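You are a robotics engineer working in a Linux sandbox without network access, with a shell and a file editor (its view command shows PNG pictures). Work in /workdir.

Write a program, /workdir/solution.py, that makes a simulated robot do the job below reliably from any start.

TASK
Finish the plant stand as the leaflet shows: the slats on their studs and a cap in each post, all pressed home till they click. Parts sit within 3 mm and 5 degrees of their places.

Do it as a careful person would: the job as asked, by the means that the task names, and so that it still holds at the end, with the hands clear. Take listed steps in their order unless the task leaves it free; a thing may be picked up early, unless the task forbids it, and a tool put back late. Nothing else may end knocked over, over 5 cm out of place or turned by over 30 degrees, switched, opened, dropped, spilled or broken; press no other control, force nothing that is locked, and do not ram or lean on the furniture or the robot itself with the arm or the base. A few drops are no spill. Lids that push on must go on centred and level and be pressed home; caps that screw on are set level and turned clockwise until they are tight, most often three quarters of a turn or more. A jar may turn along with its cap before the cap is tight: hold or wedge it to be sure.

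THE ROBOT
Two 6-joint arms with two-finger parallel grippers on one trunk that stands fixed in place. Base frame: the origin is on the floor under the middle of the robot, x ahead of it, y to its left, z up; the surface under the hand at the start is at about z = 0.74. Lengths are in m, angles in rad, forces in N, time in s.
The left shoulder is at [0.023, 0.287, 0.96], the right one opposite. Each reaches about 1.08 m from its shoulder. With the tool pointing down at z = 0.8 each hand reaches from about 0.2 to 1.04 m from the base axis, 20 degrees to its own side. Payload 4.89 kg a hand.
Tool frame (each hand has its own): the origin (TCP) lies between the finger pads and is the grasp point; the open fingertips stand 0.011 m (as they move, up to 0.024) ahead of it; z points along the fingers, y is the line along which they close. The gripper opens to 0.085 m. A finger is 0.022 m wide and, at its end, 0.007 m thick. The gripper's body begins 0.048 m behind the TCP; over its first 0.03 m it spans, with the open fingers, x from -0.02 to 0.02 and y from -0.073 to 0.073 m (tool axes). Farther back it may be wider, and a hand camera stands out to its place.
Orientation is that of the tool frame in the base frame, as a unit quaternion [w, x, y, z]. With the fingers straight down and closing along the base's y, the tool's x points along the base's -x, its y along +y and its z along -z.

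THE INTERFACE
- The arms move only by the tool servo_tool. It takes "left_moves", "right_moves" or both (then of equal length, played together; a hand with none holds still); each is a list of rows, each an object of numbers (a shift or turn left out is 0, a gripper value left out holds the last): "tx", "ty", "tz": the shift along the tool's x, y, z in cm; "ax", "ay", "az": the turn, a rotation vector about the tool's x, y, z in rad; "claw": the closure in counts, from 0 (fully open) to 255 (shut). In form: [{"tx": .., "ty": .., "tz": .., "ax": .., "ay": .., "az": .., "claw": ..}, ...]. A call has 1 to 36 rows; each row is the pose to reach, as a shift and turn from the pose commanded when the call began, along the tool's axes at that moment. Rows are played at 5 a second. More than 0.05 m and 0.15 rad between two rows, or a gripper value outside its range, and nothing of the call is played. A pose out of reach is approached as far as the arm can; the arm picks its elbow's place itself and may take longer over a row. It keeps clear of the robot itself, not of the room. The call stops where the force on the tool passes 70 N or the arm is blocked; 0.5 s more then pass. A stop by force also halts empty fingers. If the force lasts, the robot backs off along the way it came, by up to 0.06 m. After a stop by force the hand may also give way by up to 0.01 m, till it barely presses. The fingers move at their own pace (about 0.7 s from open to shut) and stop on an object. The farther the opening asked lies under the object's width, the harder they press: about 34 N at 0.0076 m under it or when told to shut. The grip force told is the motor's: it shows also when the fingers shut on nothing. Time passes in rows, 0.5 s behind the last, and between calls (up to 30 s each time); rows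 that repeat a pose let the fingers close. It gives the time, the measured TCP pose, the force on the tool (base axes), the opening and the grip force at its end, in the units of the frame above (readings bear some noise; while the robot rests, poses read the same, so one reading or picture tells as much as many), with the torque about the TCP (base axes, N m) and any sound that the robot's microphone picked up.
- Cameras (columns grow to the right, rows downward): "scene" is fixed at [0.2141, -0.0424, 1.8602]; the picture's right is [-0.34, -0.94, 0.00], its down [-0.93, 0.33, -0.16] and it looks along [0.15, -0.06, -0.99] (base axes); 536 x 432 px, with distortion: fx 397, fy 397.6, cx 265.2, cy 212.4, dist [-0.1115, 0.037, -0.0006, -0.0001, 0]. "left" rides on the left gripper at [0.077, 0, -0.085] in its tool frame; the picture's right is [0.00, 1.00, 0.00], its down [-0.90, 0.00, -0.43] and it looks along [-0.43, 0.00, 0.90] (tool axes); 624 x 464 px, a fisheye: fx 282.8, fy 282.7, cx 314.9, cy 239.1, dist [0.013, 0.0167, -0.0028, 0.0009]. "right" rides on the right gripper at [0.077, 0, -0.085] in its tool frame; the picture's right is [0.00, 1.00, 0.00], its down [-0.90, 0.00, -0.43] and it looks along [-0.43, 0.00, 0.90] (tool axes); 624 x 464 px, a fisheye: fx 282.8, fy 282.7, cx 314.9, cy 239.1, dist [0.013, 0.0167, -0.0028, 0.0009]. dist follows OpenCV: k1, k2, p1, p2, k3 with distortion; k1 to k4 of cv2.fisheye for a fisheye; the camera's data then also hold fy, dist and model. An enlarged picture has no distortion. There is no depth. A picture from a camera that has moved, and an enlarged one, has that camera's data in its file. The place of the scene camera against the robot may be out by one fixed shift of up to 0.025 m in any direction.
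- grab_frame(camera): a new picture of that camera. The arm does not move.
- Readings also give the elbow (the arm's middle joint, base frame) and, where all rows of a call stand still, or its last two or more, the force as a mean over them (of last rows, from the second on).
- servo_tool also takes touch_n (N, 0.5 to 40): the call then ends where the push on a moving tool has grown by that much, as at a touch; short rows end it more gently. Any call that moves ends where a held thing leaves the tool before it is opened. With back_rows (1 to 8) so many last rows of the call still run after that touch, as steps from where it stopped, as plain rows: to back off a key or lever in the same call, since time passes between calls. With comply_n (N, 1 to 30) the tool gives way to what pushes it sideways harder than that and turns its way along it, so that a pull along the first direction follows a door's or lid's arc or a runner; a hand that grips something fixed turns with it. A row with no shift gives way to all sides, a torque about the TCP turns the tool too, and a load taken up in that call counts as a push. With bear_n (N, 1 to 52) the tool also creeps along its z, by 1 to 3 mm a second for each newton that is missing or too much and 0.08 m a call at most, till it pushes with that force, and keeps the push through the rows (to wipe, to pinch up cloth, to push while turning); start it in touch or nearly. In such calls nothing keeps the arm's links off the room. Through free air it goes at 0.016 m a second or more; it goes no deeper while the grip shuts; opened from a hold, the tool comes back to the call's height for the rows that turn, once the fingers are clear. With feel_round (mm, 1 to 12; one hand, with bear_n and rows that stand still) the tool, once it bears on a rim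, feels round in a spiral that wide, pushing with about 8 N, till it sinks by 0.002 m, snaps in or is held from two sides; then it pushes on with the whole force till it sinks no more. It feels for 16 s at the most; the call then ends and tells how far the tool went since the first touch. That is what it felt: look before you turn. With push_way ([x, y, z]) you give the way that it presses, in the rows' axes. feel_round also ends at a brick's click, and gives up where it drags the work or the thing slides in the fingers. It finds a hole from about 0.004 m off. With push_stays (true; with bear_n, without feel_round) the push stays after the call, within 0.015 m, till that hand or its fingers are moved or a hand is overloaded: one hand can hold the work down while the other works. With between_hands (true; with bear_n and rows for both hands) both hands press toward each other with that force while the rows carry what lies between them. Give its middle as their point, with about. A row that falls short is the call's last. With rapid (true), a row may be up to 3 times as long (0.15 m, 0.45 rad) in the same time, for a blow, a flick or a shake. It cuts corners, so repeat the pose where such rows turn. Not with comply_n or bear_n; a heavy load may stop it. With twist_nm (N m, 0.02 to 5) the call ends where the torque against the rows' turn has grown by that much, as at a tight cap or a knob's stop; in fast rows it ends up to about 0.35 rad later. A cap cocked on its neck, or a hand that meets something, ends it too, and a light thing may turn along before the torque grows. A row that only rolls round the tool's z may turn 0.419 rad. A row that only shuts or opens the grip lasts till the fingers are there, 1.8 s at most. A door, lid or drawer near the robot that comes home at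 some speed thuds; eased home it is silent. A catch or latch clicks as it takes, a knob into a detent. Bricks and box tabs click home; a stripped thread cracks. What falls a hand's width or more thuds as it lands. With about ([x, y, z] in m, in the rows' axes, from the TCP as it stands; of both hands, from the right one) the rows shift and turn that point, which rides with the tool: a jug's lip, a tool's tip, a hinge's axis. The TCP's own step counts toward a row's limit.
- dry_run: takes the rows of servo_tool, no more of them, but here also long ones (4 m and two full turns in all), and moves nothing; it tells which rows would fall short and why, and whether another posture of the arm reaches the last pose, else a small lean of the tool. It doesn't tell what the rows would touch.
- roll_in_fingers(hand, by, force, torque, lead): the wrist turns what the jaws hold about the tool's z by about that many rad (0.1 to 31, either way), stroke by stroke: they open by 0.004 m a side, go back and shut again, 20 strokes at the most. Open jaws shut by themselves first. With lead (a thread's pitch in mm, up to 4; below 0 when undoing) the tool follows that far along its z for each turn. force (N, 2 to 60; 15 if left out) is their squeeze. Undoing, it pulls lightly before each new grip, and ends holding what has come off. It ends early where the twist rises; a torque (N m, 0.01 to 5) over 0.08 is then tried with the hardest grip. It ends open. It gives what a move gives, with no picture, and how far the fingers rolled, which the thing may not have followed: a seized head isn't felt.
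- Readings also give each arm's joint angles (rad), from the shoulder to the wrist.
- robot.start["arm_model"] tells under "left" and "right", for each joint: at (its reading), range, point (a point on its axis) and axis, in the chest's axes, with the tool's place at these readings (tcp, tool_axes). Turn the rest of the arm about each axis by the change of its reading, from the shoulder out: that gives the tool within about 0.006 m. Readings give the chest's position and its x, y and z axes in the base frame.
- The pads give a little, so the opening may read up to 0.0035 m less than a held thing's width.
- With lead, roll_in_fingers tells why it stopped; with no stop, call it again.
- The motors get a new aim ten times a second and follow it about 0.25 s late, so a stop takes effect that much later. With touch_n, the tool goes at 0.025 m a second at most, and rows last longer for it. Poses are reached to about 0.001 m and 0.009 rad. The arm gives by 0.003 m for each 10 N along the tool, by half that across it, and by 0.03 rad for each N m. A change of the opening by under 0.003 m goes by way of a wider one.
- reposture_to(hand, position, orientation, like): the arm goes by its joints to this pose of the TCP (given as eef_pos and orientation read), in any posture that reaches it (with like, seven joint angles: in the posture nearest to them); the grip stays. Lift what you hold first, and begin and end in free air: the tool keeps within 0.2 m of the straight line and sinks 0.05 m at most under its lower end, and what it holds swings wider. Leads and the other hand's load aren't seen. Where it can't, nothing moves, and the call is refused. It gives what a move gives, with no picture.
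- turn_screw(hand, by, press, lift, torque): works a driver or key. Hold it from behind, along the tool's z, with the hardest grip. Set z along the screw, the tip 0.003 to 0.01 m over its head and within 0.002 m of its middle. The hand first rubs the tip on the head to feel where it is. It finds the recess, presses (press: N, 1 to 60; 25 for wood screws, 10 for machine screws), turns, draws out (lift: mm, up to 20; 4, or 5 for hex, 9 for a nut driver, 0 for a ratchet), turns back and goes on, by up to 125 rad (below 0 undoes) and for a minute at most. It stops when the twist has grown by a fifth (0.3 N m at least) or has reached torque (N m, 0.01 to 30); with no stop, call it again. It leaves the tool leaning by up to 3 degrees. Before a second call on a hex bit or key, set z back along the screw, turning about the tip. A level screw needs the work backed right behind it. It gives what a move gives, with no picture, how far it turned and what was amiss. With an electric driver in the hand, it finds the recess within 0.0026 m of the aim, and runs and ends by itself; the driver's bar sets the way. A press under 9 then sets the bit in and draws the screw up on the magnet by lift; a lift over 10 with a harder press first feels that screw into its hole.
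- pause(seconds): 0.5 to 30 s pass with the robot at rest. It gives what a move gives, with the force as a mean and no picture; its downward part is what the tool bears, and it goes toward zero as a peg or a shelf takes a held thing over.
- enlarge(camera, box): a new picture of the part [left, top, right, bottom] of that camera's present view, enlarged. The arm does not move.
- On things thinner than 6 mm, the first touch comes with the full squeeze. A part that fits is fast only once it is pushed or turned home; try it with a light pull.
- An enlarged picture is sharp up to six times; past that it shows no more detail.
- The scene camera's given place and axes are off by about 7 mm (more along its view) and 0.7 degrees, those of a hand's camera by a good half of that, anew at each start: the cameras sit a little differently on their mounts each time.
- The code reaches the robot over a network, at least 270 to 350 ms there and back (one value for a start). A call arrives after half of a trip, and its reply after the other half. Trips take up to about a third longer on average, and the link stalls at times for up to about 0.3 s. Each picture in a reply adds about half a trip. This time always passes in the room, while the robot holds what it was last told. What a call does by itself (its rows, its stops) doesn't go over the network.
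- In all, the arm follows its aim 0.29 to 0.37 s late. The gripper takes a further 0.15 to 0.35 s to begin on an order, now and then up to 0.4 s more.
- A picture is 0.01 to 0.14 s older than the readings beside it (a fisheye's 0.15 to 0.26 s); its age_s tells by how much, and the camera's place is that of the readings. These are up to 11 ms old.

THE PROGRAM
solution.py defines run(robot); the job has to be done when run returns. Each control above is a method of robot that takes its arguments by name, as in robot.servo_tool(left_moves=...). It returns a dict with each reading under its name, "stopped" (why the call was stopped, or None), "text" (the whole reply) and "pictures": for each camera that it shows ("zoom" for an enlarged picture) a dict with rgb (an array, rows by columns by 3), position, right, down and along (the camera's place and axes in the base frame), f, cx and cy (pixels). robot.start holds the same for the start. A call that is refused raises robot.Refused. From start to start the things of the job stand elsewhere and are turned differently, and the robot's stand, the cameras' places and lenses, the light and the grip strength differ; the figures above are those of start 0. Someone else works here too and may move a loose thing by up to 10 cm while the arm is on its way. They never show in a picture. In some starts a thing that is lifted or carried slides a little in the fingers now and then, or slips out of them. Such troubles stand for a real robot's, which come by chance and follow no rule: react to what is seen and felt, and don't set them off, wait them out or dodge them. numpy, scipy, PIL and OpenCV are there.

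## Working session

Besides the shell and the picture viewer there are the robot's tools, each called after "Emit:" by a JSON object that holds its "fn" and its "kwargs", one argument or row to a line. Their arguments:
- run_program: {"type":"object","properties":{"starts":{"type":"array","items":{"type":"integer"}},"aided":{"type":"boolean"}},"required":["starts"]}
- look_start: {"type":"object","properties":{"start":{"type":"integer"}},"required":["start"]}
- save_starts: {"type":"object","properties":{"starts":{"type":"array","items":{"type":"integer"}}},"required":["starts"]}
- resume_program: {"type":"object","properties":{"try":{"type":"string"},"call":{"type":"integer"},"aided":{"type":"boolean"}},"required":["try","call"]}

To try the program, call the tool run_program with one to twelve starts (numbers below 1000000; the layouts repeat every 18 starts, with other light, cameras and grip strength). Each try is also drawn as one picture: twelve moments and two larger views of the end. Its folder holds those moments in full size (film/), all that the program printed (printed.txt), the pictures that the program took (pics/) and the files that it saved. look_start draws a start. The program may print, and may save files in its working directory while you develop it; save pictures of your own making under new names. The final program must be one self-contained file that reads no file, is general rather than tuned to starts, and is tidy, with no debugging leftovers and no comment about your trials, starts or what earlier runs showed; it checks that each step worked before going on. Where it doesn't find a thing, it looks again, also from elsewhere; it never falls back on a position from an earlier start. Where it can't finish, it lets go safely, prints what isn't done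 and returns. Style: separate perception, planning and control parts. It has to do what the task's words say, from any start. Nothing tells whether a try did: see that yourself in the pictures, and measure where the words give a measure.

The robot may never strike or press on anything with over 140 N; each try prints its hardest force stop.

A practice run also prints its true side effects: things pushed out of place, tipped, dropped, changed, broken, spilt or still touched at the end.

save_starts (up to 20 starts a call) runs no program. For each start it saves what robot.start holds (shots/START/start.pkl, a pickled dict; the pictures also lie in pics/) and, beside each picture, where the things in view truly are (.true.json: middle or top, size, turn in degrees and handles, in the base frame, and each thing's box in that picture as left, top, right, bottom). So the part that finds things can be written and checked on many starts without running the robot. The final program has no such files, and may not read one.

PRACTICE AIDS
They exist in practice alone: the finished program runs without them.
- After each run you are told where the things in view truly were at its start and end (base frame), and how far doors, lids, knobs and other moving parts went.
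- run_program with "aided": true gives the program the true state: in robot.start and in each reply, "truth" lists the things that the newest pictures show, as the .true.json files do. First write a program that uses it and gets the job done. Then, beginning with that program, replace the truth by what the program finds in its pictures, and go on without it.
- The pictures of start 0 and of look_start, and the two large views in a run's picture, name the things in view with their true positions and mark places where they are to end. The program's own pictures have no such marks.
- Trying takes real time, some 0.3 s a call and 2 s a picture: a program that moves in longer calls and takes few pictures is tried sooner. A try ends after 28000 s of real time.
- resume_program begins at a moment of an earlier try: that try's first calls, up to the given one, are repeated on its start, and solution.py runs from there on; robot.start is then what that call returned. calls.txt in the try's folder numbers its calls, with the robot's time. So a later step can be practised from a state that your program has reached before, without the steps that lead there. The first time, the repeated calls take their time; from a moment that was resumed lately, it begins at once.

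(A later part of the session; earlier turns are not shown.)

```bash
cd /workdir; cat src/p2.py
```

```text
# =====================================================================================================
# Perception
# =====================================================================================================


def ramp(values, zero, one):
    return np.clip((values - zero) / (one - zero), 0, 1)


def chroma(rgb):
    """Redness and blueness against green, as logarithms, so that they hardly depend on the light."""
    logs = np.log(rgb + 3.0)
    return logs[..., 0] - logs[..., 1], logs[..., 2] - logs[..., 1]


def colour_cast(picture):
    """The chroma of the gripper's own grey body, which fills the bottom middle of a hand camera's picture."""
    height, width = picture["rgb"].shape[:2]
    body = picture["rgb"][int(0.95 * height):, int(0.44 * width):int(0.56 * width)]
    return tuple(float(np.clip(value, -0.12, 0.12)) for value in chroma(body.reshape(-1, 3).mean(0)))


class View:
    """One picture with its camera; `blind` are the boxes of the robot's hand that hide part of it."""

    def __init__(self, picture, mount_error=np.zeros(6), cast=(0.0, 0.0), blind=Boxes()):
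        axes = np.array([picture["right"], picture["down"], picture["along"]], float).T
        self.reported = make_pose(Rotation.from_matrix(axes).as_matrix(), picture["position"])
        self.pose = nudged(self.reported, mount_error)
        self.rgb, self.cast, self.blind = picture["rgb"], cast, blind
        self.focal = np.array([picture["f"], picture.get("fy", picture["f"])], float)
        self.centre = np.array([picture["cx"], picture["cy"]], float)
        self.model, self.distortion = picture.get("model"), picture.get("dist")
        self._maps = None

    @property
    def origin(self):
        return self.pose[:3, 3]

    def project(self, points):
        """Pixels of points; those outside the lens's field land far outside the picture."""
        local = (np.asarray(points, float) - self.origin) @ self.pose[:3, :3]
        flat = local[..., :2] / np.maximum(local[..., 2:], 1e-6)
        radius = np.linalg.norm(flat, axis=-1, keepdims=True) + 1e-12
        field = 4.0
        if self.model == "fisheye":
            angle, field = np.arctan(radius), math.tan(1.08)
            flat = flat / radius * angle * np.polyval([*self.distortion[::-1], 1], angle ** 2)
        elif self.model == "radial":
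            flat, field = flat * np.polyval([*self.distortion[1::-1], 1], radius ** 2), 1.3
        return np.where(radius < field, self.centre + self.focal * flat, -1000.0)

    def contains(self, pixels, border=1):
        return ((pixels >= border) & (pixels <= np.array(self.rgb.shape[1::-1]) - 1 - border)).all(-1)

    def map(self, name):
        """The smoothed picture, or how much each pixel (0 to 1) has one of the scene's colours."""
        if self._maps is None:
            rgb = self.rgb.astype(np.float32)
            smooth = cv2.GaussianBlur(rgb, (0, 0), 0.7)
            red, blue = (cv2.GaussianBlur(tint - cast, (0, 0), 1.0) for tint, cast in zip(chroma(rgb), self.cast))
            vivid, hue = np.hypot(red, blue), np.degrees(np.arctan2(-blue, red))
            warm = ramp(vivid, 0.1, 0.18) * ramp(hue, 10, 20) * ramp(vivid, 0.95, 0.8)
            self._maps = {
                "smooth": smooth,
                "teal": ramp(-red, 0.2, 0.4) * ramp(blue - red, 0.15, 0.3) * ramp(blue, 0.25, 0.15),
                "wood": warm * ramp(hue, 61, 53),
                "board": warm * ramp(hue, 55, 61) * ramp(hue, 105, 95),
                "bench": ramp(vivid, 0.1, 0.16) * ramp(hue, 105, 115) * ramp(hue, 168, 160),
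                "black": ramp(np.hypot(red, blue - 0.02), 0.19, 0.09) * ramp(smooth[..., 1], 170, 130),
            }
        return self._maps[name]

    def sample(self, name, pixels):
        pixels = pixels.astype(np.float32)
        return cv2.remap(self.map(name).astype(np.float32, copy=False), pixels[..., 0], pixels[..., 1],
                         cv2.INTER_LINEAR)


class Sheet:
    """A grid on a level plane, onto which pictures are laid and shapes are cast as a camera sees them."""

    def __init__(self, pose, half_x, half_y, cell):
        self.pose, self.cell = pose, cell
        self.half = np.array([round(half_x / cell), round(half_y / cell)])
        self.shape = tuple(2 * self.half[::-1] + 1)

    def point(self, column, row):
        x, y = (np.asarray(column) - self.half[0]) * self.cell, (np.asarray(row) - self.half[1]) * self.cell
        return transform(self.pose, np.stack([x, y, np.zeros_like(x)], -1))

    def shadow(self, origin, boxes):
        """The cells that the boxes cover, seen from the origin."""
        mask = np.zeros(self.shape, np.uint8)
        local = inverse(self.pose)
        eye = transform(local, origin)
        rays = unit(transform(local, boxes.corners()) - eye)
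        cells = (eye[:2] + rays[..., :2] * (eye[2] / np.maximum(-rays[..., 2:], 0.05))) / self.cell + self.half
        for corners in np.round(cells * 8).astype(np.int32):
            cv2.fillConvexPoly(mask, cv2.convexHull(corners), 1, shift=3)
        return mask.astype(np.float32)

    def lay(self, view, names, hidden_by=Boxes()):
        """The view's colour maps on the sheet, followed by the mask of the cells that it sees."""
        pixels = view.project(self.point(*np.meshgrid(np.arange(self.shape[1]), np.arange(self.shape[0]))))
        above = hidden_by[hidden_by.corners()[..., 2].max(1, initial=0) > self.pose[2, 3] + 0.002]
        seen = view.contains(pixels) * (1 - self.shadow(view.origin, view.blind + above))
        return [view.sample(name, pixels) * seen for name in names] + [seen]

    def mosaic(self, views, names, hidden_by=Boxes()):
        """The mean of each colour map over the views that see a cell, followed by their number."""
        *sums, count = np.sum([self.lay(view, names, hidden_by) for view in views], axis=0)
        return [total / np.maximum(count, 1) for total in sums] + [count]


def correlate(image, template):
    return cv2.filter2D(image, -1, template, borderType=cv2.BORDER_CONSTANT)


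def peak(scores):
    _, best, _, (column, row) = cv2.minMaxLoc(scores)
    return best, column, row


def footprint(boxes, half, cell):
    """A template of the boxes as seen from straight above."""
    return Sheet(np.eye(4), half, half, cell).shadow(100 * Z, boxes)


def across(origin, points, tangents, outward):
    """Unit steps that cross a contour squarely, as seen from the origin, from its inside to its outside."""
    normals = unit(np.cross(tangents, points - origin))
    return normals * np.where((normals * outward).sum(1) < 0, -1, 1)[:, None]


def find_edges(view, points, normals, colour, span):
    """How far along each normal (within the span) the colour ends, and whether such an edge is there."""
    pixel = np.median(np.linalg.norm(points - view.origin, axis=1)) / view.focal[0]
    step = max(0.5 * pixel, span / 30)
    near, far = max(1, round(pixel / step)), max(3, round(max(3 * pixel, 0.0007) / step))
    count = math.ceil(span / step) + 1
    offsets = np.arange(-count - far, count + far + 1) * step
    pixels = view.project(points[:, None] + offsets[:, None] * normals[:, None])
    tones, likeness = view.sample("smooth", pixels) ** 0.8, view.sample(colour, pixels)

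    def moved(values, by):
        return values[:, far + by:far + by + 2 * count + 1]

    slope = np.linalg.norm(moved(tones, 1) - moved(tones, -1), axis=2)
    contrast = np.mean([moved(likeness, -by) - moved(likeness, by) for by in range(near, far + 1)], axis=0)
    merit = slope * np.maximum(contrast, 0) ** 2 / (1 + (offsets[far:-far] / span) ** 2)
    rows, best = np.arange(len(points)), 1 + merit[:, 1:-1].argmax(1)
    for _ in range(2):
        best = np.clip(best + np.argmax([slope[rows, best + by] for by in (-1, 0, 1)], axis=0) - 1, 1, 2 * count - 1)
    before, middle, after = (slope[rows, best + by] for by in (-1, 0, 1))
    fraction = np.clip(0.5 * (before - after) / np.minimum(before - 2 * middle + after, -1e-6), -0.5, 0.5)
    found = (contrast[rows, best] > 0.3) & view.contains(pixels[rows, best + far], border=3)
    return (best - count + fraction) * step, found


# ----- The stand


def search_stand(views, around, half, cell, yaws):
    """The level pose near `around` that best explains the teal in the views, and how well (0 to 1)."""
    levels = []
    for bars in (LOW_RAILS, HIGH_RAILS, CROSSBARS):
        sheet = Sheet(around @ shift(z=bars.centres[0, 2]), half + 0.2, half + 0.2, cell)
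        teal, count = sheet.mosaic(views, ["teal"])
        levels.append((bars, np.where(count > 0, teal, 0.1).astype(np.float32)))
    best = (-1.0, around)
    for yaw in yaws:
        total = 0
        for bars, teal in levels:
            inside, beside = (footprint(bars.grown(by).at(turn(Z, yaw)), 0.22, cell) for by in (-0.002, 0.03))
            total = total + correlate(teal, inside / inside.sum() - 0.5 * beside / beside.sum()) / len(levels)
        score, column, row = peak(total)
        if score / 0.8 > best[0]:
            x, y, _ = sheet.point(column, row)
            best = (score / 0.8, make_pose(around[:3, :3], (x, y, around[2, 3])) @ turn(Z, yaw))
    return best[1], best[0]


def find_stand(views):
    """The stand anywhere within the robot's reach, to about a centimetre."""
    middle = shift(0.65, 0, BENCH_HEIGHT + BOARD_THICKNESS)
    rough, _ = search_stand(views, middle, 0.55, 0.008, np.radians(np.arange(0, 360, 5)))
    return search_stand(views, rough, 0.03, 0.003, np.radians(np.arange(-6, 6.1, 1)))


@dataclass
class Sighting:
    """Points on a post's opening (stand's axes), each on a plane through the camera (normals in its axes)."""
    view: View
    post: int
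    points: np.ndarray
    normals: np.ndarray


def sight_posts(view, stand, posts, hidden_by=Boxes(), stray=0.02):
    """The edges of the open posts that the view shows within `stray` of where they are expected."""
    cell = 0.0005
    hole, mouth, rim = (footprint(Boxes([(0, 0, 0)], [(half, half, 0)]), 0.014, cell)
                        for half in (OPENING_HALF - 0.002, OPENING_HALF - 0.0005, POST_HALF - 0.0005))
    rim = rim - mouth
    sides = np.repeat([X, Y, -X, -Y], 9, axis=0)
    tangents = np.cross(Z, sides)
    outline = OPENING_HALF * (sides + tangents * np.tile(np.linspace(-0.72, 0.72, 9), 4)[:, None])
    sightings = []
    for post in posts:
        top = stand @ shift(*POST_TOPS[post])
        if unit(view.origin - top[:3, 3])[2] < 0.45:
            continue
        others = hidden_by + POSTS[np.arange(len(POSTS)) != post].at(stand)
        sheet = Sheet(top, stray + 0.014, stray + 0.014, cell)
        teal, black, seen = sheet.lay(view, ["teal", "black"], others)
        scores = correlate(2 * black - seen, hole / hole.sum()) + correlate(2 * teal - seen, rim / rim.sum())
        edge = len(hole) // 2
        score, column, row = peak(scores[edge:-edge, edge:-edge])
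        if score < 0.6:
            continue
        points = transform(make_pose(top[:3, :3], sheet.point(column + edge, row + edge)), outline)
        normals = across(view.origin, points, tangents @ top[:3, :3].T, sides @ top[:3, :3].T)
        offsets, found = find_edges(view, points, normals, "black", 0.0015)
        found &= ~(view.blind + others).crossed_by(view.origin, points)
        if (found.reshape(4, -1).sum(1) >= 3).sum() >= 3:
            rays = points + offsets[:, None] * normals - view.origin
            planes = unit(np.cross(tangents @ top[:3, :3].T, rays)) @ view.pose[:3, :3]
            sightings.append(Sighting(view, post, (POST_TOPS[post] + outline)[found], planes[found]))
    return sightings


def misfit(sighting, stand, camera):
    """In millimetres, how far the sighted points lie off their planes."""
    return 1000 * (transform(inverse(camera) @ stand, sighting.points) * sighting.normals).sum(1)


def fit_stand(sightings, stand):
    """The stand slid and turned on its support to fit the sightings, and the typical misfit (mm)."""
    def placed(values):
        return nudged(stand, np.array([values[0], values[1], 0, 0, 0, values[2] * 5]) / 1000)

    def errors(values):
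        return np.concatenate([misfit(one, placed(values), one.view.pose) for one in sightings] + [values * 0.2])

    result = least_squares(errors, np.zeros(3), loss="soft_l1", f_scale=0.2)
    return placed(result.x), float(np.median(np.abs(result.fun[:-3])))


def calibrate(sightings, stand):
    """Solve together for the stand's pose and the camera's error on its mount; also gives the typical misfit (mm)."""
    scale = np.array([0.02, 0.02, 0.001, 0.05] + [0.004] * 3 + [0.007] * 3)

    def unpack(values):
        values = values * scale
        return nudged(stand, np.array([*values[:3], 0, 0, values[3]])), values[4:]

    def errors(values):
        pose, mount = unpack(values)
        return np.concatenate([misfit(one, pose, nudged(one.view.reported, mount)) for one in sightings] + [0.3 * values])

    result = least_squares(errors, np.zeros(len(scale)), loss="soft_l1", f_scale=0.3)
    return *unpack(result.x), float(np.median(np.abs(result.fun[:-len(scale)])))


def relocate_stand(scene, views, hidden_by=Boxes()):
    """Correct the stand's pose by the open posts in the views; tells how many of them were seen."""
    sightings = [sighting for view in views for sighting in
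                 sight_posts(view, scene.stand, scene.open_posts(), hidden_by + scene.mounted(), stray=0.012)]
    if not sightings:
        return 0
    stand, typical = fit_stand(sightings, scene.stand)
    if typical > 0.4:
        return 0
    scene.stand = stand
    return len({sighting.post for sighting in sightings})


def find_board(views, stand):
    """The pose of the parts board that the stand is on."""
    sheet = Sheet(stand, 0.36, 0.6, 0.003)
    board, wood, bench, _ = sheet.mosaic(views, ["board", "wood", "bench"], STAND.at(stand))
    evidence = (board + 0.1 * wood - bench).astype(np.float32)
    stencil = Sheet(np.eye(4), 0.25, 0.45, sheet.cell)
    (_, column, row), yaw = max((peak(correlate(evidence, stencil.shadow(100 * Z, BOARD.at(turn(Z, yaw))))), yaw)
                                for yaw in np.radians(np.arange(-10, 10.1, 0.5)))
    return make_pose(stand[:3, :3], sheet.point(column, row)) @ turn(Z, yaw)


# ----- The loose parts


def outline(kind, pose, origin):
    """Points and outward normals of the part's silhouette, seen from the origin."""
    points, normals = [], []
    eye = transform(inverse(pose), origin)
    for index, (centre, half, radius) in enumerate(zip(kind.shape.centres, kind.shape.halves, kind.rounding)):
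        core, own, steps = half - radius, [], []
        for along, first, second in ((0, 1, 2), (1, 2, 0), (2, 0, 1)):
            for a, b in itertools.product((-1, 1), repeat=2):
                if (a * (eye - centre)[first] > core[first]) == (b * (eye - centre)[second] > core[second]):
                    continue
                count = int(np.clip(core[along] / 0.0007, 4, 30))
                edge = np.zeros((count, 3))
                edge[:, along] = np.linspace(-0.95, 0.95, count) * core[along]
                edge[:, first], edge[:, second] = a * core[first], b * core[second]
                step = across(eye, centre + edge, np.eye(3)[along], a * np.eye(3)[first] + b * np.eye(3)[second])
                own.append(centre + edge + radius * step)
                steps.append(step)
        own, steps = np.concatenate(own), np.concatenate(steps)
        free = ~kind.shape[np.arange(len(kind.shape)) != index].crossed_by(eye, own + 0.0002 * steps, beyond=9)
        points.append(own[free])
        normals.append(steps[free])
    return transform(pose, np.concatenate(points)), np.concatenate(normals) @ pose[:3, :3].T


def rings(pose, origin):
    """Points and outward normals of the two black rings on a slat's top, seen from the origin."""
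    angles = np.tile(np.linspace(0, 2 * math.pi, 24, endpoint=False), 2)
    spokes = np.stack([np.cos(angles), np.sin(angles), 0 * angles], 1)
    points = transform(pose, RING_RADIUS * spokes + np.repeat([X, -X], 24, axis=0) * HALF_SPAN + SLAT.top * Z)
    spokes = spokes @ pose[:3, :3].T
    facing = unit(origin - points) @ pose[:3, 2] > 0.25
    return points[facing], across(origin, points, np.cross(pose[:3, 2], spokes), spokes)[facing]


def visible_edges(kind, pose, view, hidden_by, span):
    """For each contour of the part that the view should show: (colour, points, normals, offsets, found)."""
    contours = [(kind.colour, *outline(kind, pose, view.origin))]
    if kind is SLAT:
        contours.append(("black", *rings(pose, view.origin)))
    for colour, points, normals in contours:
        clear = view.contains(view.project(points), border=4)
        clear &= ~(view.blind + hidden_by).crossed_by(view.origin, points)
        if clear.sum() >= 3:
            yield colour, points[clear], normals[clear], *find_edges(view, points[clear], normals[clear], colour, span)


@dataclass
class Fit:
    pose: np.ndarray
    agreement: float     # share of the expected edges that are where the pose puts them
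    ring_agreement: float
    edges: int


def fit_part(kind, pose, views, spread, hidden_by=Boxes(), spans=(0.005, 0.003, 0.002, 0.0012, 0.0012), axes=None):
    """Refine a part's pose on its edges in the views.

    `spread` is how far the pose may be off: three shifts and three turns along `axes` (the part's own by default).
    """
    start = pose
    axes = pose[:3, :3] if axes is None else axes
    for span in spans:
        matches = [match[1:] for view in views for match in visible_edges(kind, pose, view, hidden_by, span)]
        if not matches:
            return Fit(pose, 0.0, 0.0, 0)
        points, normals, offsets, found = (np.concatenate(field) for field in zip(*matches))
        rows = np.hstack([normals @ axes, np.cross(points - pose[:3, 3], normals) @ axes])[found]
        drift = np.concatenate([(pose - start)[:3, 3] @ axes, rotation_vector(pose[:3, :3] @ start[:3, :3].T) @ axes])
        prior, step = (0.0005 / np.asarray(spread)) ** 2, np.zeros(6)
        for tolerance in (span, span / 2, span / 4, span / 4):
            weights = 1 / (1 + ((offsets[found] - rows @ step) / tolerance) ** 2) ** 2
            step = np.linalg.solve((rows.T * weights) @ rows + np.diag(prior),
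                                   (rows.T * weights) @ offsets[found] - prior * drift)
        pose = make_pose(turn(axes @ step[3:])[:3, :3] @ pose[:3, :3], pose[:3, 3] + axes @ step[:3])
    return judge_part(kind, pose, views, hidden_by)


def judge_part(kind, pose, views, hidden_by=Boxes(), tolerance=0.0006):
    hits, ring_hits = [], []
    for view in views:
        pixel = np.linalg.norm(view.origin - pose[:3, 3]) / view.focal[0]
        for colour, _, _, offsets, found in visible_edges(kind, pose, view, hidden_by, 2 * tolerance + pixel):
            (hits if colour == kind.colour else ring_hits).extend(found & (np.abs(offsets) < tolerance + pixel / 2))
    return Fit(pose, float(np.mean(hits + ring_hits or 0)), float(np.mean(ring_hits or 0)), len(hits + ring_hits))


def contrast_template(shape, rim):
    """Scores 1 where a colour fills the shape and stays off a rim that many cells wide."""
    around = cv2.dilate(shape, cv2.getStructuringElement(cv2.MORPH_ELLIPSE, (2 * rim + 1,) * 2)) - shape
    return shape / shape.sum(), around / around.sum()


def spot_slats(sheet, wood, seen, threshold=0.45):
    """Slats in a mosaic, best first, as (score, level pose)."""
    yaws = np.radians(np.arange(0, 180, 3))
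    evidence = np.where(seen > 0, wood, 0.35).astype(np.float32)
    shapes = [footprint(SLAT.shape.at(turn(Z, yaw)), 0.125, sheet.cell) for yaw in yaws]
    scores = np.array([correlate(evidence, inside - 0.35 * around)
                       for inside, around in (contrast_template(shape, 4) for shape in shapes)])
    found = []
    while len(found) < 9:
        index, row, column = np.unravel_index(scores.argmax(), scores.shape)
        if scores[index, row, column] < threshold:
            break
        pose = make_pose(sheet.pose[:3, :3], sheet.point(column, row)) @ turn(Z, yaws[index])
        found.append((float(scores[index, row, column]), pose))
        taken = sheet.shadow(pose[:3, 3] + 100 * Z, SLAT.shape.at(pose))
        for score, shape in zip(scores, shapes):
            score[correlate(taken, shape / shape.sum()) > 0.2] = 0
    return found


def spot_caps(sheet, black, ground, threshold=0.4):
    """Black lumps of a cap's size that lie on the bench or the board, best first, as (score, position)."""
    reach = np.hypot(*np.mgrid[-15:16, -15:16]) * sheet.cell
    inside, around = (mask.astype(np.float32) / mask.sum() for mask in (reach < 0.011, abs(reach - 0.025) < 0.004))
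    scores = correlate(black, inside - 0.6 * around) * (correlate(ground, around) > 0.25)
    found = []
    while len(found) < 12:
        score, column, row = peak(scores)
        if score < threshold:
            break
        found.append((score, sheet.point(column, row)))
        cv2.circle(scores, (column, row), round(0.022 / sheet.cell), 0, -1)
    return found


def cap_postures():
    """The rotations in which a cap can rest: upright, upside down and on its side."""
    return [turn(Z, math.radians(yaw)) @ turn(Y, roll)
            for roll, whole in ((0, 90), (math.pi, 90), (CAP_LYING, 360)) for yaw in range(0, whole, 10)]


def search_cap(views, near, supports, hidden_by, stray, rotations):
    """Poses of a cap within `stray` of a point, best first, by its silhouette in the views."""
    cell, guesses = 0.001, []
    for support in supports:
        middle = shift(near[0], near[1], support + 0.013)
        sheet, stencil = Sheet(middle, stray + 0.036, stray + 0.036, cell), Sheet(middle, 0.036, 0.036, cell)
        layers = [sheet.lay(view, ["black"], hidden_by) for view in views]
        for rotation in rotations:
            pose = resting(CAP, rotation, near[0], near[1], support)
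            scores = 0
            for view, (black, seen) in zip(views, layers):
                inside, around = contrast_template(stencil.shadow(view.origin, CAP.shape.grown(-0.0004).at(pose)), 3)
                scores = scores + cv2.matchTemplate((black + 0.4 * (1 - seen)).astype(np.float32),
                                                    inside - 0.5 * around, cv2.TM_CCORR) / len(views)
            away = np.hypot(*(np.indices(scores.shape) - len(scores) // 2)) * cell
            score, column, row = peak(scores - 2 * np.maximum(away - 0.008, 0).astype(np.float32))
            guesses.append((score, shift(*(np.array([column, row]) - len(scores) // 2) * cell) @ pose))
    return sorted(guesses, key=lambda guess: -guess[0])


def measure_cap(views, near, supports, hidden_by, stray=0.015):
    """The best fit of a cap near a point, in whichever way it rests; None if there is no cap."""
    guesses = search_cap(views, near, supports, hidden_by, stray, cap_postures())
    tried, fits = [], []
    for score, pose in guesses:
        if score < max(0.4, guesses[0][0] - 0.15) or len(tried) == 8:
            break
        if all(angle_between(pose[:3, 2], other[:3, 2]) > 0.5 for other in tried):
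            tried.append(pose)
            fits.append(fit_part(CAP, pose, views, [0.004, 0.004, 0.001, 0.004, 0.004, 0.2], hidden_by,
                                 spans=(0.003, 0.002, 0.0012, 0.0012), axes=np.eye(3)))
    return max(fits, key=lambda fit: fit.agreement, default=None)


def measure_slat(views, near, hidden_by):
    """The best fit of a slat that lies about like `near`, on whichever face."""
    fits = []
    for roll in (0, 0.35, -0.35, math.pi / 2, -math.pi / 2):
        fits.append(fit_part(SLAT, near @ turn(X, roll), views, [0.01, 0.01, 0.01, 0.2, 0.05, 0.05], hidden_by,
                             spans=(0.008, 0.005, 0.003, 0.002, 0.0012, 0.0012)))
        if fits[-1].agreement > 0.85:
            break
    return max(fits, key=lambda fit: fit.agreement)



def measure_part(scene, kind, near, views, itself=None):
    """The fit of a loose part about at `near` in the closest views; None if they do not bear it out."""
    point, hidden_by = near[:3, 3], scene.assembly() + scene.loose(without=itself)
    views = [view for view in views if view.contains(view.project(point), border=-40 if kind is SLAT else 8)
             and (kind is SLAT or not (view.blind + hidden_by).crossed_by(view.origin, point[None])[0])]
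    views = sorted(views, key=lambda view: np.linalg.norm(view.origin - point) / view.focal[0])[:3]
    if not views:
        return None
    fit = measure_slat(views, near, hidden_by) if kind is SLAT else measure_cap(views, point, scene.supports(), hidden_by)
    return fit if fit and fit.agreement > 0.55 and fit.edges >= 30 else None


def update_parts(scene, views, centre, half_x, half_y):
    """In a region of the bench: measure the known parts anew, forget those that are gone and add new ones."""
    sheet = Sheet(make_pose(scene.board[:3, :3], (*centre[:2], scene.board[2, 3] + 0.006)), half_x, half_y, 0.002)
    for part in sorted(scene.parts, key=lambda part: distance(part.pose, sheet.pose)):
        if (np.abs(transform(inverse(sheet.pose), part.pose[:3, 3])[:2]) < (half_x, half_y)).all():
            fit = measure_part(scene, part.kind, part.pose, views, part)
            if fit:
                part.pose = fit.pose
            elif judge_part(part.kind, part.pose, views, scene.assembly() + scene.loose(without=part)).edges >= 30:
                scene.parts.remove(part)
    wood, black, board, bench, seen = sheet.mosaic(views, ["wood", "black", "board", "bench"],
                                                   (scene.assembly() + scene.loose()).grown(0.004))
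    guesses = [(SLAT, pose) for _, pose in spot_slats(sheet, wood, seen)]
    guesses += [(CAP, shift(*point)) for _, point in spot_caps(sheet, black, board + bench + wood)]
    for kind, pose in guesses:
        fit = measure_part(scene, kind, pose, views)
        if fit and kind.shape.at(fit.pose).gap_to(scene.loose() + TRUNK) > -0.006:
            scene.parts.append(Part(kind, fit.pose))


def measure_held(kind, expected, tool, view):
    """The fit of a part in the fingers, where it may have slid along the pads and turned between them."""
    spread = [0.004, 0.0007, 0.002 if kind is SLAT else 0.0007, 0.005, 0.1 if kind is SLAT else 0.02, 0.005]
    best = fit_part(kind, expected, [view], spread, axes=tool[:3, :3], spans=(0.003, 0.002, 0.0012, 0.0008, 0.0008))
    return best
```

```bash
cd /workdir; cat src/p3.py
```

```text
# =====================================================================================================
# Planning
# =====================================================================================================

FINGERS_DOWN = turn(Y, math.pi)
SIGHT_LINE = unit(np.array([-0.24, 0.0, 1.0]))
APPROACH = 0.05
LIFT = 0.03
ENTRY_GAP = 0.004
RELEASE = 0.0036


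def backed(pose, by):
    return pose @ shift(z=-by)


def lean(pose):
    return angle_between(pose[:3, 2], -Z)


@functools.cache
def attitudes():
    """Tool orientations to choose from: every yaw, upright or leaning to any side."""
    leans = [np.eye(4)] + [turn((math.cos(way), math.sin(way), 0), amount)
                           for amount in (0.22, 0.45, 0.7) for way in np.radians(np.arange(0, 360, 45))]
    return [leaning @ turn(Z, yaw) @ FINGERS_DOWN for leaning in leans for yaw in np.radians(np.arange(0, 360, 30))]


# ----- The arm


def rods(*links):
    """Boxes around links, each given as (start, end, radius)."""
    starts, ends, radii = (np.array(field) for field in zip(*links))
    along = unit(ends - starts)
    side = unit(np.cross(along, Z + 0.001 * X))
    halves = np.stack([np.linalg.norm(ends - starts, axis=1) / 2, 0.9 * radii, 0.9 * radii], 1)
    return Boxes((starts + ends) / 2, halves, np.stack([along, side, np.cross(along, side)], 2), margins=0.005)


@dataclass
class Posture:
    roll: float       # the last joint's angle
    strain: float     # 0 at ease, 1 at the limit for plans; what lies beyond is kept for corrections
    joints: tuple     # shoulder, elbow, first wrist joint, wrist centre
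    axes: tuple       # toward the upper arm's side, along the middle wrist joint, along the tool

    def links(self):
        """Base, shoulder, upper arm, elbow, forearm and the three links of the wrist."""
        (shoulder, elbow, bend, wrist), (side, middle, tool) = self.joints, self.axes
        return rods((shoulder - 0.16 * Z, shoulder + 0.07 * Z, 0.068), (shoulder, shoulder + 0.2 * side, 0.06),
                    (shoulder + 0.138 * side, elbow + 0.138 * side, 0.05),
                    (elbow - 0.05 * side, elbow + 0.2 * side, 0.06), (elbow, bend, 0.042),
                    (bend - 0.05 * side, bend + 0.134 * side, 0.04), (wrist - 0.16 * middle, wrist, 0.04),
                    (wrist - 0.06 * tool, wrist + 0.1 * tool, 0.04))


class Arm:
    """An arm's kinematics in its elbow-up posture, with the lengths taken from the robot's own model."""

    def __init__(self, model, chest):
        points, axes = transform(chest, model["point"]), np.array(model["axis"]) @ chest[:3, :3].T
        wrist = points[5] + axes[5] * ((points[6] - points[5]) @ axes[5])
        self.shoulder, self.offset = points[0], (wrist - points[0]) @ axes[1]
        self.upper, self.fore, self.drop = (np.linalg.norm(np.cross(end - start, axes[1])) for start, end in
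                                            ((points[1], points[3]), (points[3], points[4]), (points[4], wrist)))
        self.tool = np.linalg.norm(transform(chest, model["tcp"]) - wrist)
        self.parking = self.pose_at(np.array([0.5, math.copysign(0.48, self.shoulder[1]), 1.2]), -Z, 0.0)

    def _wrist(self, position, axis):
        """The wrist centre, the normal of the arm's plane and the axis of the middle wrist joint."""
        wrist = position - self.tool * axis
        x, y, _ = wrist - self.shoulder
        heading = math.atan2(y, x) - math.asin(self.offset / max(math.hypot(x, y), abs(self.offset)))
        cos, sin = math.cos(heading), math.sin(heading)
        middle = np.array([-axis[2] * cos, -axis[2] * sin, axis[0] * cos + axis[1] * sin])
        return wrist, np.array([-sin, cos, 0.0]), middle / math.sqrt(middle @ middle)

    def pose_at(self, position, axis, roll):
        middle = self._wrist(position, axis)[2]
        return make_pose(np.array([-middle, np.cross(middle, axis), axis]).T, position) @ turn(Z, roll)

    def roll(self, pose):
        middle = self._wrist(pose[:3, 3], pose[:3, 2])[2]
        return math.atan2(middle @ pose[:3, 1], -middle @ pose[:3, 0])

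    def posture(self, pose):
        """How the arm stands with the tool at this pose; None where it cannot."""
        wrist, normal, middle = self._wrist(pose[:3, 3], pose[:3, 2])
        ahead, roll = np.array([normal[1], -normal[0], 0.0]), self.roll(pose)
        bend = wrist - self.drop * middle - self.offset * normal
        out, up = (bend - self.shoulder) @ ahead, bend[2] - self.shoulder[2]
        fold = math.acos(max(-1, min(1, (out ** 2 + up ** 2 - self.upper ** 2 - self.fore ** 2)
                                     / (2 * self.upper * self.fore))))
        if not 0.2 < fold < 2.75 or abs(roll) > 3.0 or out < 0.03:
            return None
        rise = math.atan2(up, out) + math.atan2(self.fore * math.sin(fold), self.upper + self.fore * math.cos(fold))
        elbow = self.shoulder + self.upper * (math.cos(rise) * ahead + math.sin(rise) * Z)
        strain = max(0.0, (0.95 - fold) / 0.5, (fold - 2.2) / 0.4, (abs(roll) - 2.0) / 0.85, (0.2 - out) / 0.12)
        return Posture(roll, strain, (self.shoulder, elbow, bend, wrist),
                       (math.copysign(1, self.offset) * normal, middle, pose[:3, 2]))

    def crossing(self, pose):
        """A cost for reaching over toward the other arm."""
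        return max(0.0, 0.2 - pose[1, 3] / self.shoulder[1] * 0.6)

    def shape(self, pose):
        posture = self.posture(pose)
        return hand_shape(FULL_OPENING).at(pose) + (posture.links() if posture else Boxes())


# ----- Grasps


@dataclass(eq=False)
class Grasp:
    tool: np.ndarray     # the tool's pose in the part's axes
    width: float
    off_centre: float
    cost: float


@functools.cache
def grasps_of(kind):
    """Every way to hold the part between two opposite faces, cheaper the more of the pads bears on them."""
    if kind is SLAT:
        holds, slides = [(1, SLAT.shape), (2, SLAT.shape)], np.arange(-3, 4) * 0.03
    else:
        end_to_end = Boxes.spanning([(-0.01, 0.01, -0.01, 0.01, -CAP.top - CAP.engagement, CAP.top)])
        holds, slides = [(0, CAP.shape[:1]), (1, CAP.shape[:1]), (2, end_to_end)], np.arange(-1, 2) * 0.006
    pad = np.mgrid[-0.0105:0.011:0.001, 0:1, -0.0195:0:0.001].reshape(3, -1).T
    grasps = []
    for (index, held), way, angle in itertools.product(holds, (1, -1), np.radians(np.arange(0, 360, 6))):
        closing, first, width = way * np.eye(3)[index], np.eye(3)[index - 2], 2 * held.halves[0, index]
        attitude = make_pose(np.array([first, closing, np.cross(first, closing)]).T, held.centres[0]) @ turn(Y, angle)
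        if kind is SLAT and abs(attitude[0, 2]) > 0.6:
            continue
        for slide, depth in itertools.product(slides, np.array([4.5, 3, 1.5, 0, -2, -3.5, -5, -7, -9]) / 1000):
            tips = (shift(x=slide) @ attitude if kind is SLAT else attitude @ shift(x=slide)) @ shift(z=depth)
            square_millimetres = (np.abs(transform(tips, pad) - held.centres) <= held.halves).all(1).sum()
            if square_millimetres >= 40:
                cost = max(0.0, 1 - square_millimetres / 195) + 15 * (abs(slide) + 0.0045 - depth)
                grasps.append(Grasp(backed(tips, fingertip(width)), width, abs(slide), cost))
    return grasps


@dataclass(eq=False)
class Transfer:
    """One hand's way to take a part to a goal, which is its seat or else a free place on the board."""
    side: str
    part: Part
    grasp: Grasp
    opening: float
    goal: np.ndarray
    seat: Seat | None
    cost: float


def entry_and_overhead(kind, goal, grip, stand):
    """The tool poses just before the part enters its seat, and from where the camera sees both apart."""
    entry = shift(z=kind.engagement + ENTRY_GAP) @ goal
    short = stand[2, 3] + POST_TOPS[:, 2].max() + 0.015 - kind.shape.at(entry).corners()[..., 2].min()
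    return entry @ grip, backed(entry @ grip, max(0.045, short / math.cos(lean(entry @ grip))))


class Planner:
    """Plans for one arm among given obstacles."""

    def __init__(self, side, arm, scene, obstacles):
        self.side, self.arm, self.scene, self.obstacles = side, arm, scene, obstacles
        self._openings = {}

    def gap(self, pose, gear, strain=math.inf):
        """The least room around the arm and the `gear` on its tool; -1 where the arm cannot go."""
        posture = self.arm.posture(pose)
        if posture is None or posture.strain > strain:
            return -1.0
        hand, links = gear.at(pose), posture.links()
        gap = (hand + links[3:]).gap_to(self.obstacles)
        own = min(hand.gap_to(links[:5], enough=0.001), links[5:].gap_to(links[:3], enough=0.001))
        return gap if own > 0 else min(gap, own)

    def allows(self, poses, gear, room=0.0):
        return all(self.gap(pose, gear, strain=1) >= room for pose in poses)

    # ----- Routes

    def _leg(self, start, goal):
        """Poses along a straight line on which the last joint turns evenly, so that it stays within its range."""
        rolls = [self.arm.roll(start), self.arm.roll(goal)]
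        sweep = abs(rolls[1] - rolls[0]) + angle_between(start[:3, 2], goal[:3, 2])
        count = max(1, math.ceil(distance(start, goal) / 0.03), math.ceil(sweep / 0.12))
        blends = [(share, start + share * (goal - start)) for share in np.arange(1, count) / count]
        return [self.arm.pose_at(blend[:3, 3], unit(blend[:3, 2]), np.interp(share, (0, 1), rolls))
                for share, blend in blends] + [goal, goal]

    def _raised(self, pose, height, inward):
        toward_shoulder = unit((self.arm.shoulder - pose[:3, 3]) * (1, 1, 0))
        return shift(*max(0.0, height - pose[2, 3]) * (Z + inward * toward_shoulder)) @ pose

    def route(self, start, goal, gear, room=0.014):
        """Poses from start to goal that keep `room` free, or near the ends as much as these have; None if none."""
        ends = [(end, self.gap(end, gear)) for end in (start, goal)]
        if ends[1][1] < -0.01:
            return None

        def clear(pose):
            needed = min([room] + [gap - 0.001 + 0.1 * distance(pose, end) for end, gap in ends])
            return self.gap(pose, gear) >= needed

        hub = self.arm.pose_at(np.array([0.5, self.arm.shoulder[1] / 3, 1.05]), -Z,
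                               (self.arm.roll(start) + self.arm.roll(goal)) / 2)
        heights = (0, 0.86, 0.9, 0.95, 1.0, 1.07)
        for through, inward, height in itertools.product(([], [hub]), (0, 0.4, -0.4, 1), heights):
            corners = [start, self._raised(start, height, inward), *through, self._raised(goal, height, inward), goal]
            path = [pose for before, after in itertools.pairwise(corners) if not np.allclose(before, after)
                    for pose in self._leg(before, after)]
            if all(map(clear, path[::4])) and all(map(clear, path)):
                return path or [goal]
        return None

    # ----- Places to look and to press from

    def viewpoints(self, target, reach, gear, now, earlier=(), vary_roll=False):
        """A few (cost, tool pose) that show the target from about `reach` away and unlike the earlier views."""
        options = []
        for attitude, stretch in itertools.product(attitudes(), (1.0, 1.3, 1.7)):
            sight = attitude[:3, :3] @ SIGHT_LINE
            pose = shift(*target - stretch * reach * sight - (attitude @ CAMERA_MOUNT)[:3, 3]) @ attitude
            posture = self.arm.posture(pose)
            if posture is None or posture.strain > 1 or pose[2, 3] > 1.2:
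                continue
            cost = (abs(angle_between(sight, -Z) - 0.35) + 0.4 * lean(pose) + 2 * (stretch - 1)
                    + 0.3 * posture.strain + 0.08 * abs(posture.roll - self.arm.roll(now)) + self.arm.crossing(pose))
            for view in earlier:
                cost += 2 * math.exp(-(angle_between(sight, unit(target - view.origin)) / 0.4) ** 2)
                cost += vary_roll * math.exp(-angle_between(pose[:3, 1], view.pose[:3, 0]) ** 2)
            options.append((cost, pose))
        around = target + 0.018 * np.array([Z, X, Y, -X, -Y])
        screens = self.scene.assembly()
        screens = screens[[screens[index:index + 1].gap_to(Boxes([target], [(0.02,) * 3])) > 0
                           for index in range(len(screens))]]
        free = (option for option in sorted(options, key=lambda option: option[0])
                if self.allows([option[1]], gear, room=0.025))
        return [(cost + 3 * screens.crossed_by((pose @ CAMERA_MOUNT)[:3, 3], around).mean(), pose)
                for cost, pose in itertools.islice(free, 25)]

    def pressing(self, point, now):
        """The tool pose at which the shut fingertips rest on a point from above; None if there is none."""
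        options = []
        for attitude in [make_pose(now[:3, :3]), *attitudes()]:
            lowest = np.clip(-attitude[2, :2] / 0.1, -1, 1) * (PAD_HALF_WIDTH, 0.007)
            pose = shift(*point) @ attitude @ shift(-lowest[0], -lowest[1], -fingertip(0))
            options.append((3 * lean(pose) + turn_between(pose, now), pose))
        return next((pose for _, pose in sorted(options, key=lambda option: option[0])
                     if self.allows([shift(z=0.004) @ pose, shift(z=0.02) @ pose], hand_shape(0))), None)

    # ----- Transfers

    def _opening(self, part, grasp):
        """The widest useful opening with which the hand gets to this grasp; None if it cannot."""
        if (part, grasp) not in self._openings:
            tool, found = part.pose @ grasp.tool, None
            for opening in grasp.width + np.array([0.007, 0.014, 0.022]):
                if not self.allows([backed(tool, by) for by in (0, APPROACH / 2, APPROACH)],
                                   hand_shape(grasp.width, opening)):
                    break
                found = opening
            self._openings[part, grasp] = found if self.arm.posture(shift(z=LIFT) @ tool) else None
        return self._openings[part, grasp]

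    def way_in(self, kind, goal, grip, width, seated, strain=1):
        """The tool pose from which a held part is lowered onto its goal; None if the hand cannot get it there."""
        tool = goal @ grip
        above = entry_and_overhead(kind, goal, grip, self.scene.stand) if seated else [shift(z=LIFT) @ tool]
        gear = hand_shape(width, width + (RELEASE if seated else 3 * RELEASE))
        return above[-1] if all(self.gap(pose, gear, strain) >= 0 for pose in (tool, backed(tool, LIFT), *above)) else None

    def _has_routes(self, plan, above):
        tool, grasp = plan.part.pose @ plan.grasp.tool, plan.grasp
        laden = hand_shape(grasp.width) + plan.part.kind.shape.at(inverse(grasp.tool))
        return (self.route(self.arm.parking, backed(tool, APPROACH), hand_shape(plan.opening))
                and self.route(shift(z=LIFT) @ tool, above, laden))

    def transfer(self, part, goals, seat=None):
        """The cheapest way to take the part to one of the goals, which differ only in yaw; None if there is none."""
        grasps = grasps_of(part.kind)
        tools = np.array([grasp.tool for grasp in grasps])
        taking, giving = (np.arccos(np.clip(-(pose @ tools)[:, 2, 2], -1, 1)) for pose in (part.pose, goals[0]))
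        costs = np.array([grasp.cost for grasp in grasps]) + 0.5 * (taking + giving) + taking ** 2 + giving ** 2
        if seat:
            costs += 2 * giving + 1.5 * np.maximum(0, -(goals[0] @ tools)[:, 2, 0])
            costs[[grasp.off_centre > 0.04 for grasp in grasps]] = math.inf
        costs[np.maximum(taking, giving) > (0.65 if seat else 1.05)] = math.inf
        best = None
        for index in np.argsort(costs):
            if costs[index] >= (best.cost if best else math.inf):
                break
            grasp = grasps[index]
            before = self.arm.posture(part.pose @ grasp.tool)
            for goal in goals if before and before.strain <= 1 else ():
                after = self.arm.posture(goal @ grasp.tool)
                if after is None or after.strain > 1:
                    continue
                cost = (costs[index] + 0.2 * (before.strain + after.strain) + 0.05 * abs(after.roll - before.roll)
                        + self.arm.crossing(part.pose) + self.arm.crossing(goal))
                opening = None if best and cost >= best.cost else self._opening(part, grasp)
                above = self.way_in(part.kind, goal, grasp.tool, grasp.width, bool(seat)) if opening else None
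                if above is not None:
                    cost += 2500 * (grasp.width + 0.022 - opening) ** 2
                    plan = Transfer(self.side, part, grasp, opening, goal, seat, cost)
                    if (best is None or cost < best.cost) and self._has_routes(plan, above):
                        best = plan
        return best


def free_places(scene, part, tilt, near):
    """Lists of poses, one list a place, in which the part can rest on the board with room around it."""
    others = scene.loose(without=part) + Boxes.spanning([(-0.11, 0.11, -0.185, 0.185, 0, 0.15)]).at(scene.stand)
    places = []
    for x, y in itertools.product(np.arange(-0.14, 0.11, 0.04), np.arange(-0.36, 0.37, 0.04)):
        poses = [resting(part.kind, turn(Z, k * math.pi / 2) @ tilt, x, y, 0) for k in range(4)]
        poses = [scene.board @ pose for pose in poses
                 if (np.abs(part.kind.shape.at(pose).corners()[..., :2]) < BOARD.halves[0, :2] - 0.004).all()]
        rooms = [part.kind.shape.at(pose).gap_to(others, enough=0.06) for pose in poses]
        if max(rooms, default=0) > 0.015:
            roomy = [pose for pose, room in zip(poses, rooms) if room > max(rooms) - 0.005]
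            places.append((distance(roomy[0], near) - 8 * max(rooms), roomy))
    chosen = []
    for _, poses in sorted(places, key=lambda place: place[0]):
        if all(distance(poses[0], other[0]) > 0.1 for other in chosen):
            chosen.append(poses)
    return chosen


def parts_for(scene, seat):
    """The loose parts that fit the seat, first the one that leaves the shortest ways for all the rest."""
    parts = [part for part in scene.parts if part.kind is seat.kind]
    seats = [other for other in scene.seats if other.kind is seat.kind and not other.filled]
    ways = np.array([[distance(part.pose, scene.stand @ other.place) for other in seats] for part in parts])
    ways = ways.reshape(len(parts), len(seats))
    meant = [parts[row] for row, column in zip(*linear_sum_assignment(ways ** 2)) if seats[column] is seat]
    return sorted(parts, key=lambda part: (part.failures, part not in meant, distance(part.pose, scene.stand @ seat.place)))


def plan_transfer(planners, part, seat, stops=2):
    """Straight to the seat if one grasp serves both ends; else to the first of at most so many stops on the board."""
    def cheapest(goals, seated=None):
        plans = (planner.transfer(part, goals, seated) for planner in planners)
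        return min(filter(None, plans), key=lambda plan: plan.cost, default=None)

    scene = planners[0].scene
    home = scene.stand @ seat.place
    plan = cheapest(part.kind.alike(home), seat)
    if plan:
        return plan
    postures = [(np.eye(4), 0)] + [(tilt, 1) for tilt in CAP.alike(turn(Y, CAP_LYING)) if part.kind is CAP]
    for tilt, further in (posture for posture in postures if posture[1] < stops):
        for goals in free_places(scene, part, tilt, home):
            plans = filter(None, (cheapest([goal]) for goal in goals))
            for plan in sorted(plans, key=lambda plan: plan.cost):
                if plan_transfer(planners, Part(part.kind, plan.goal), seat, further):
                    return plan
    return None
```

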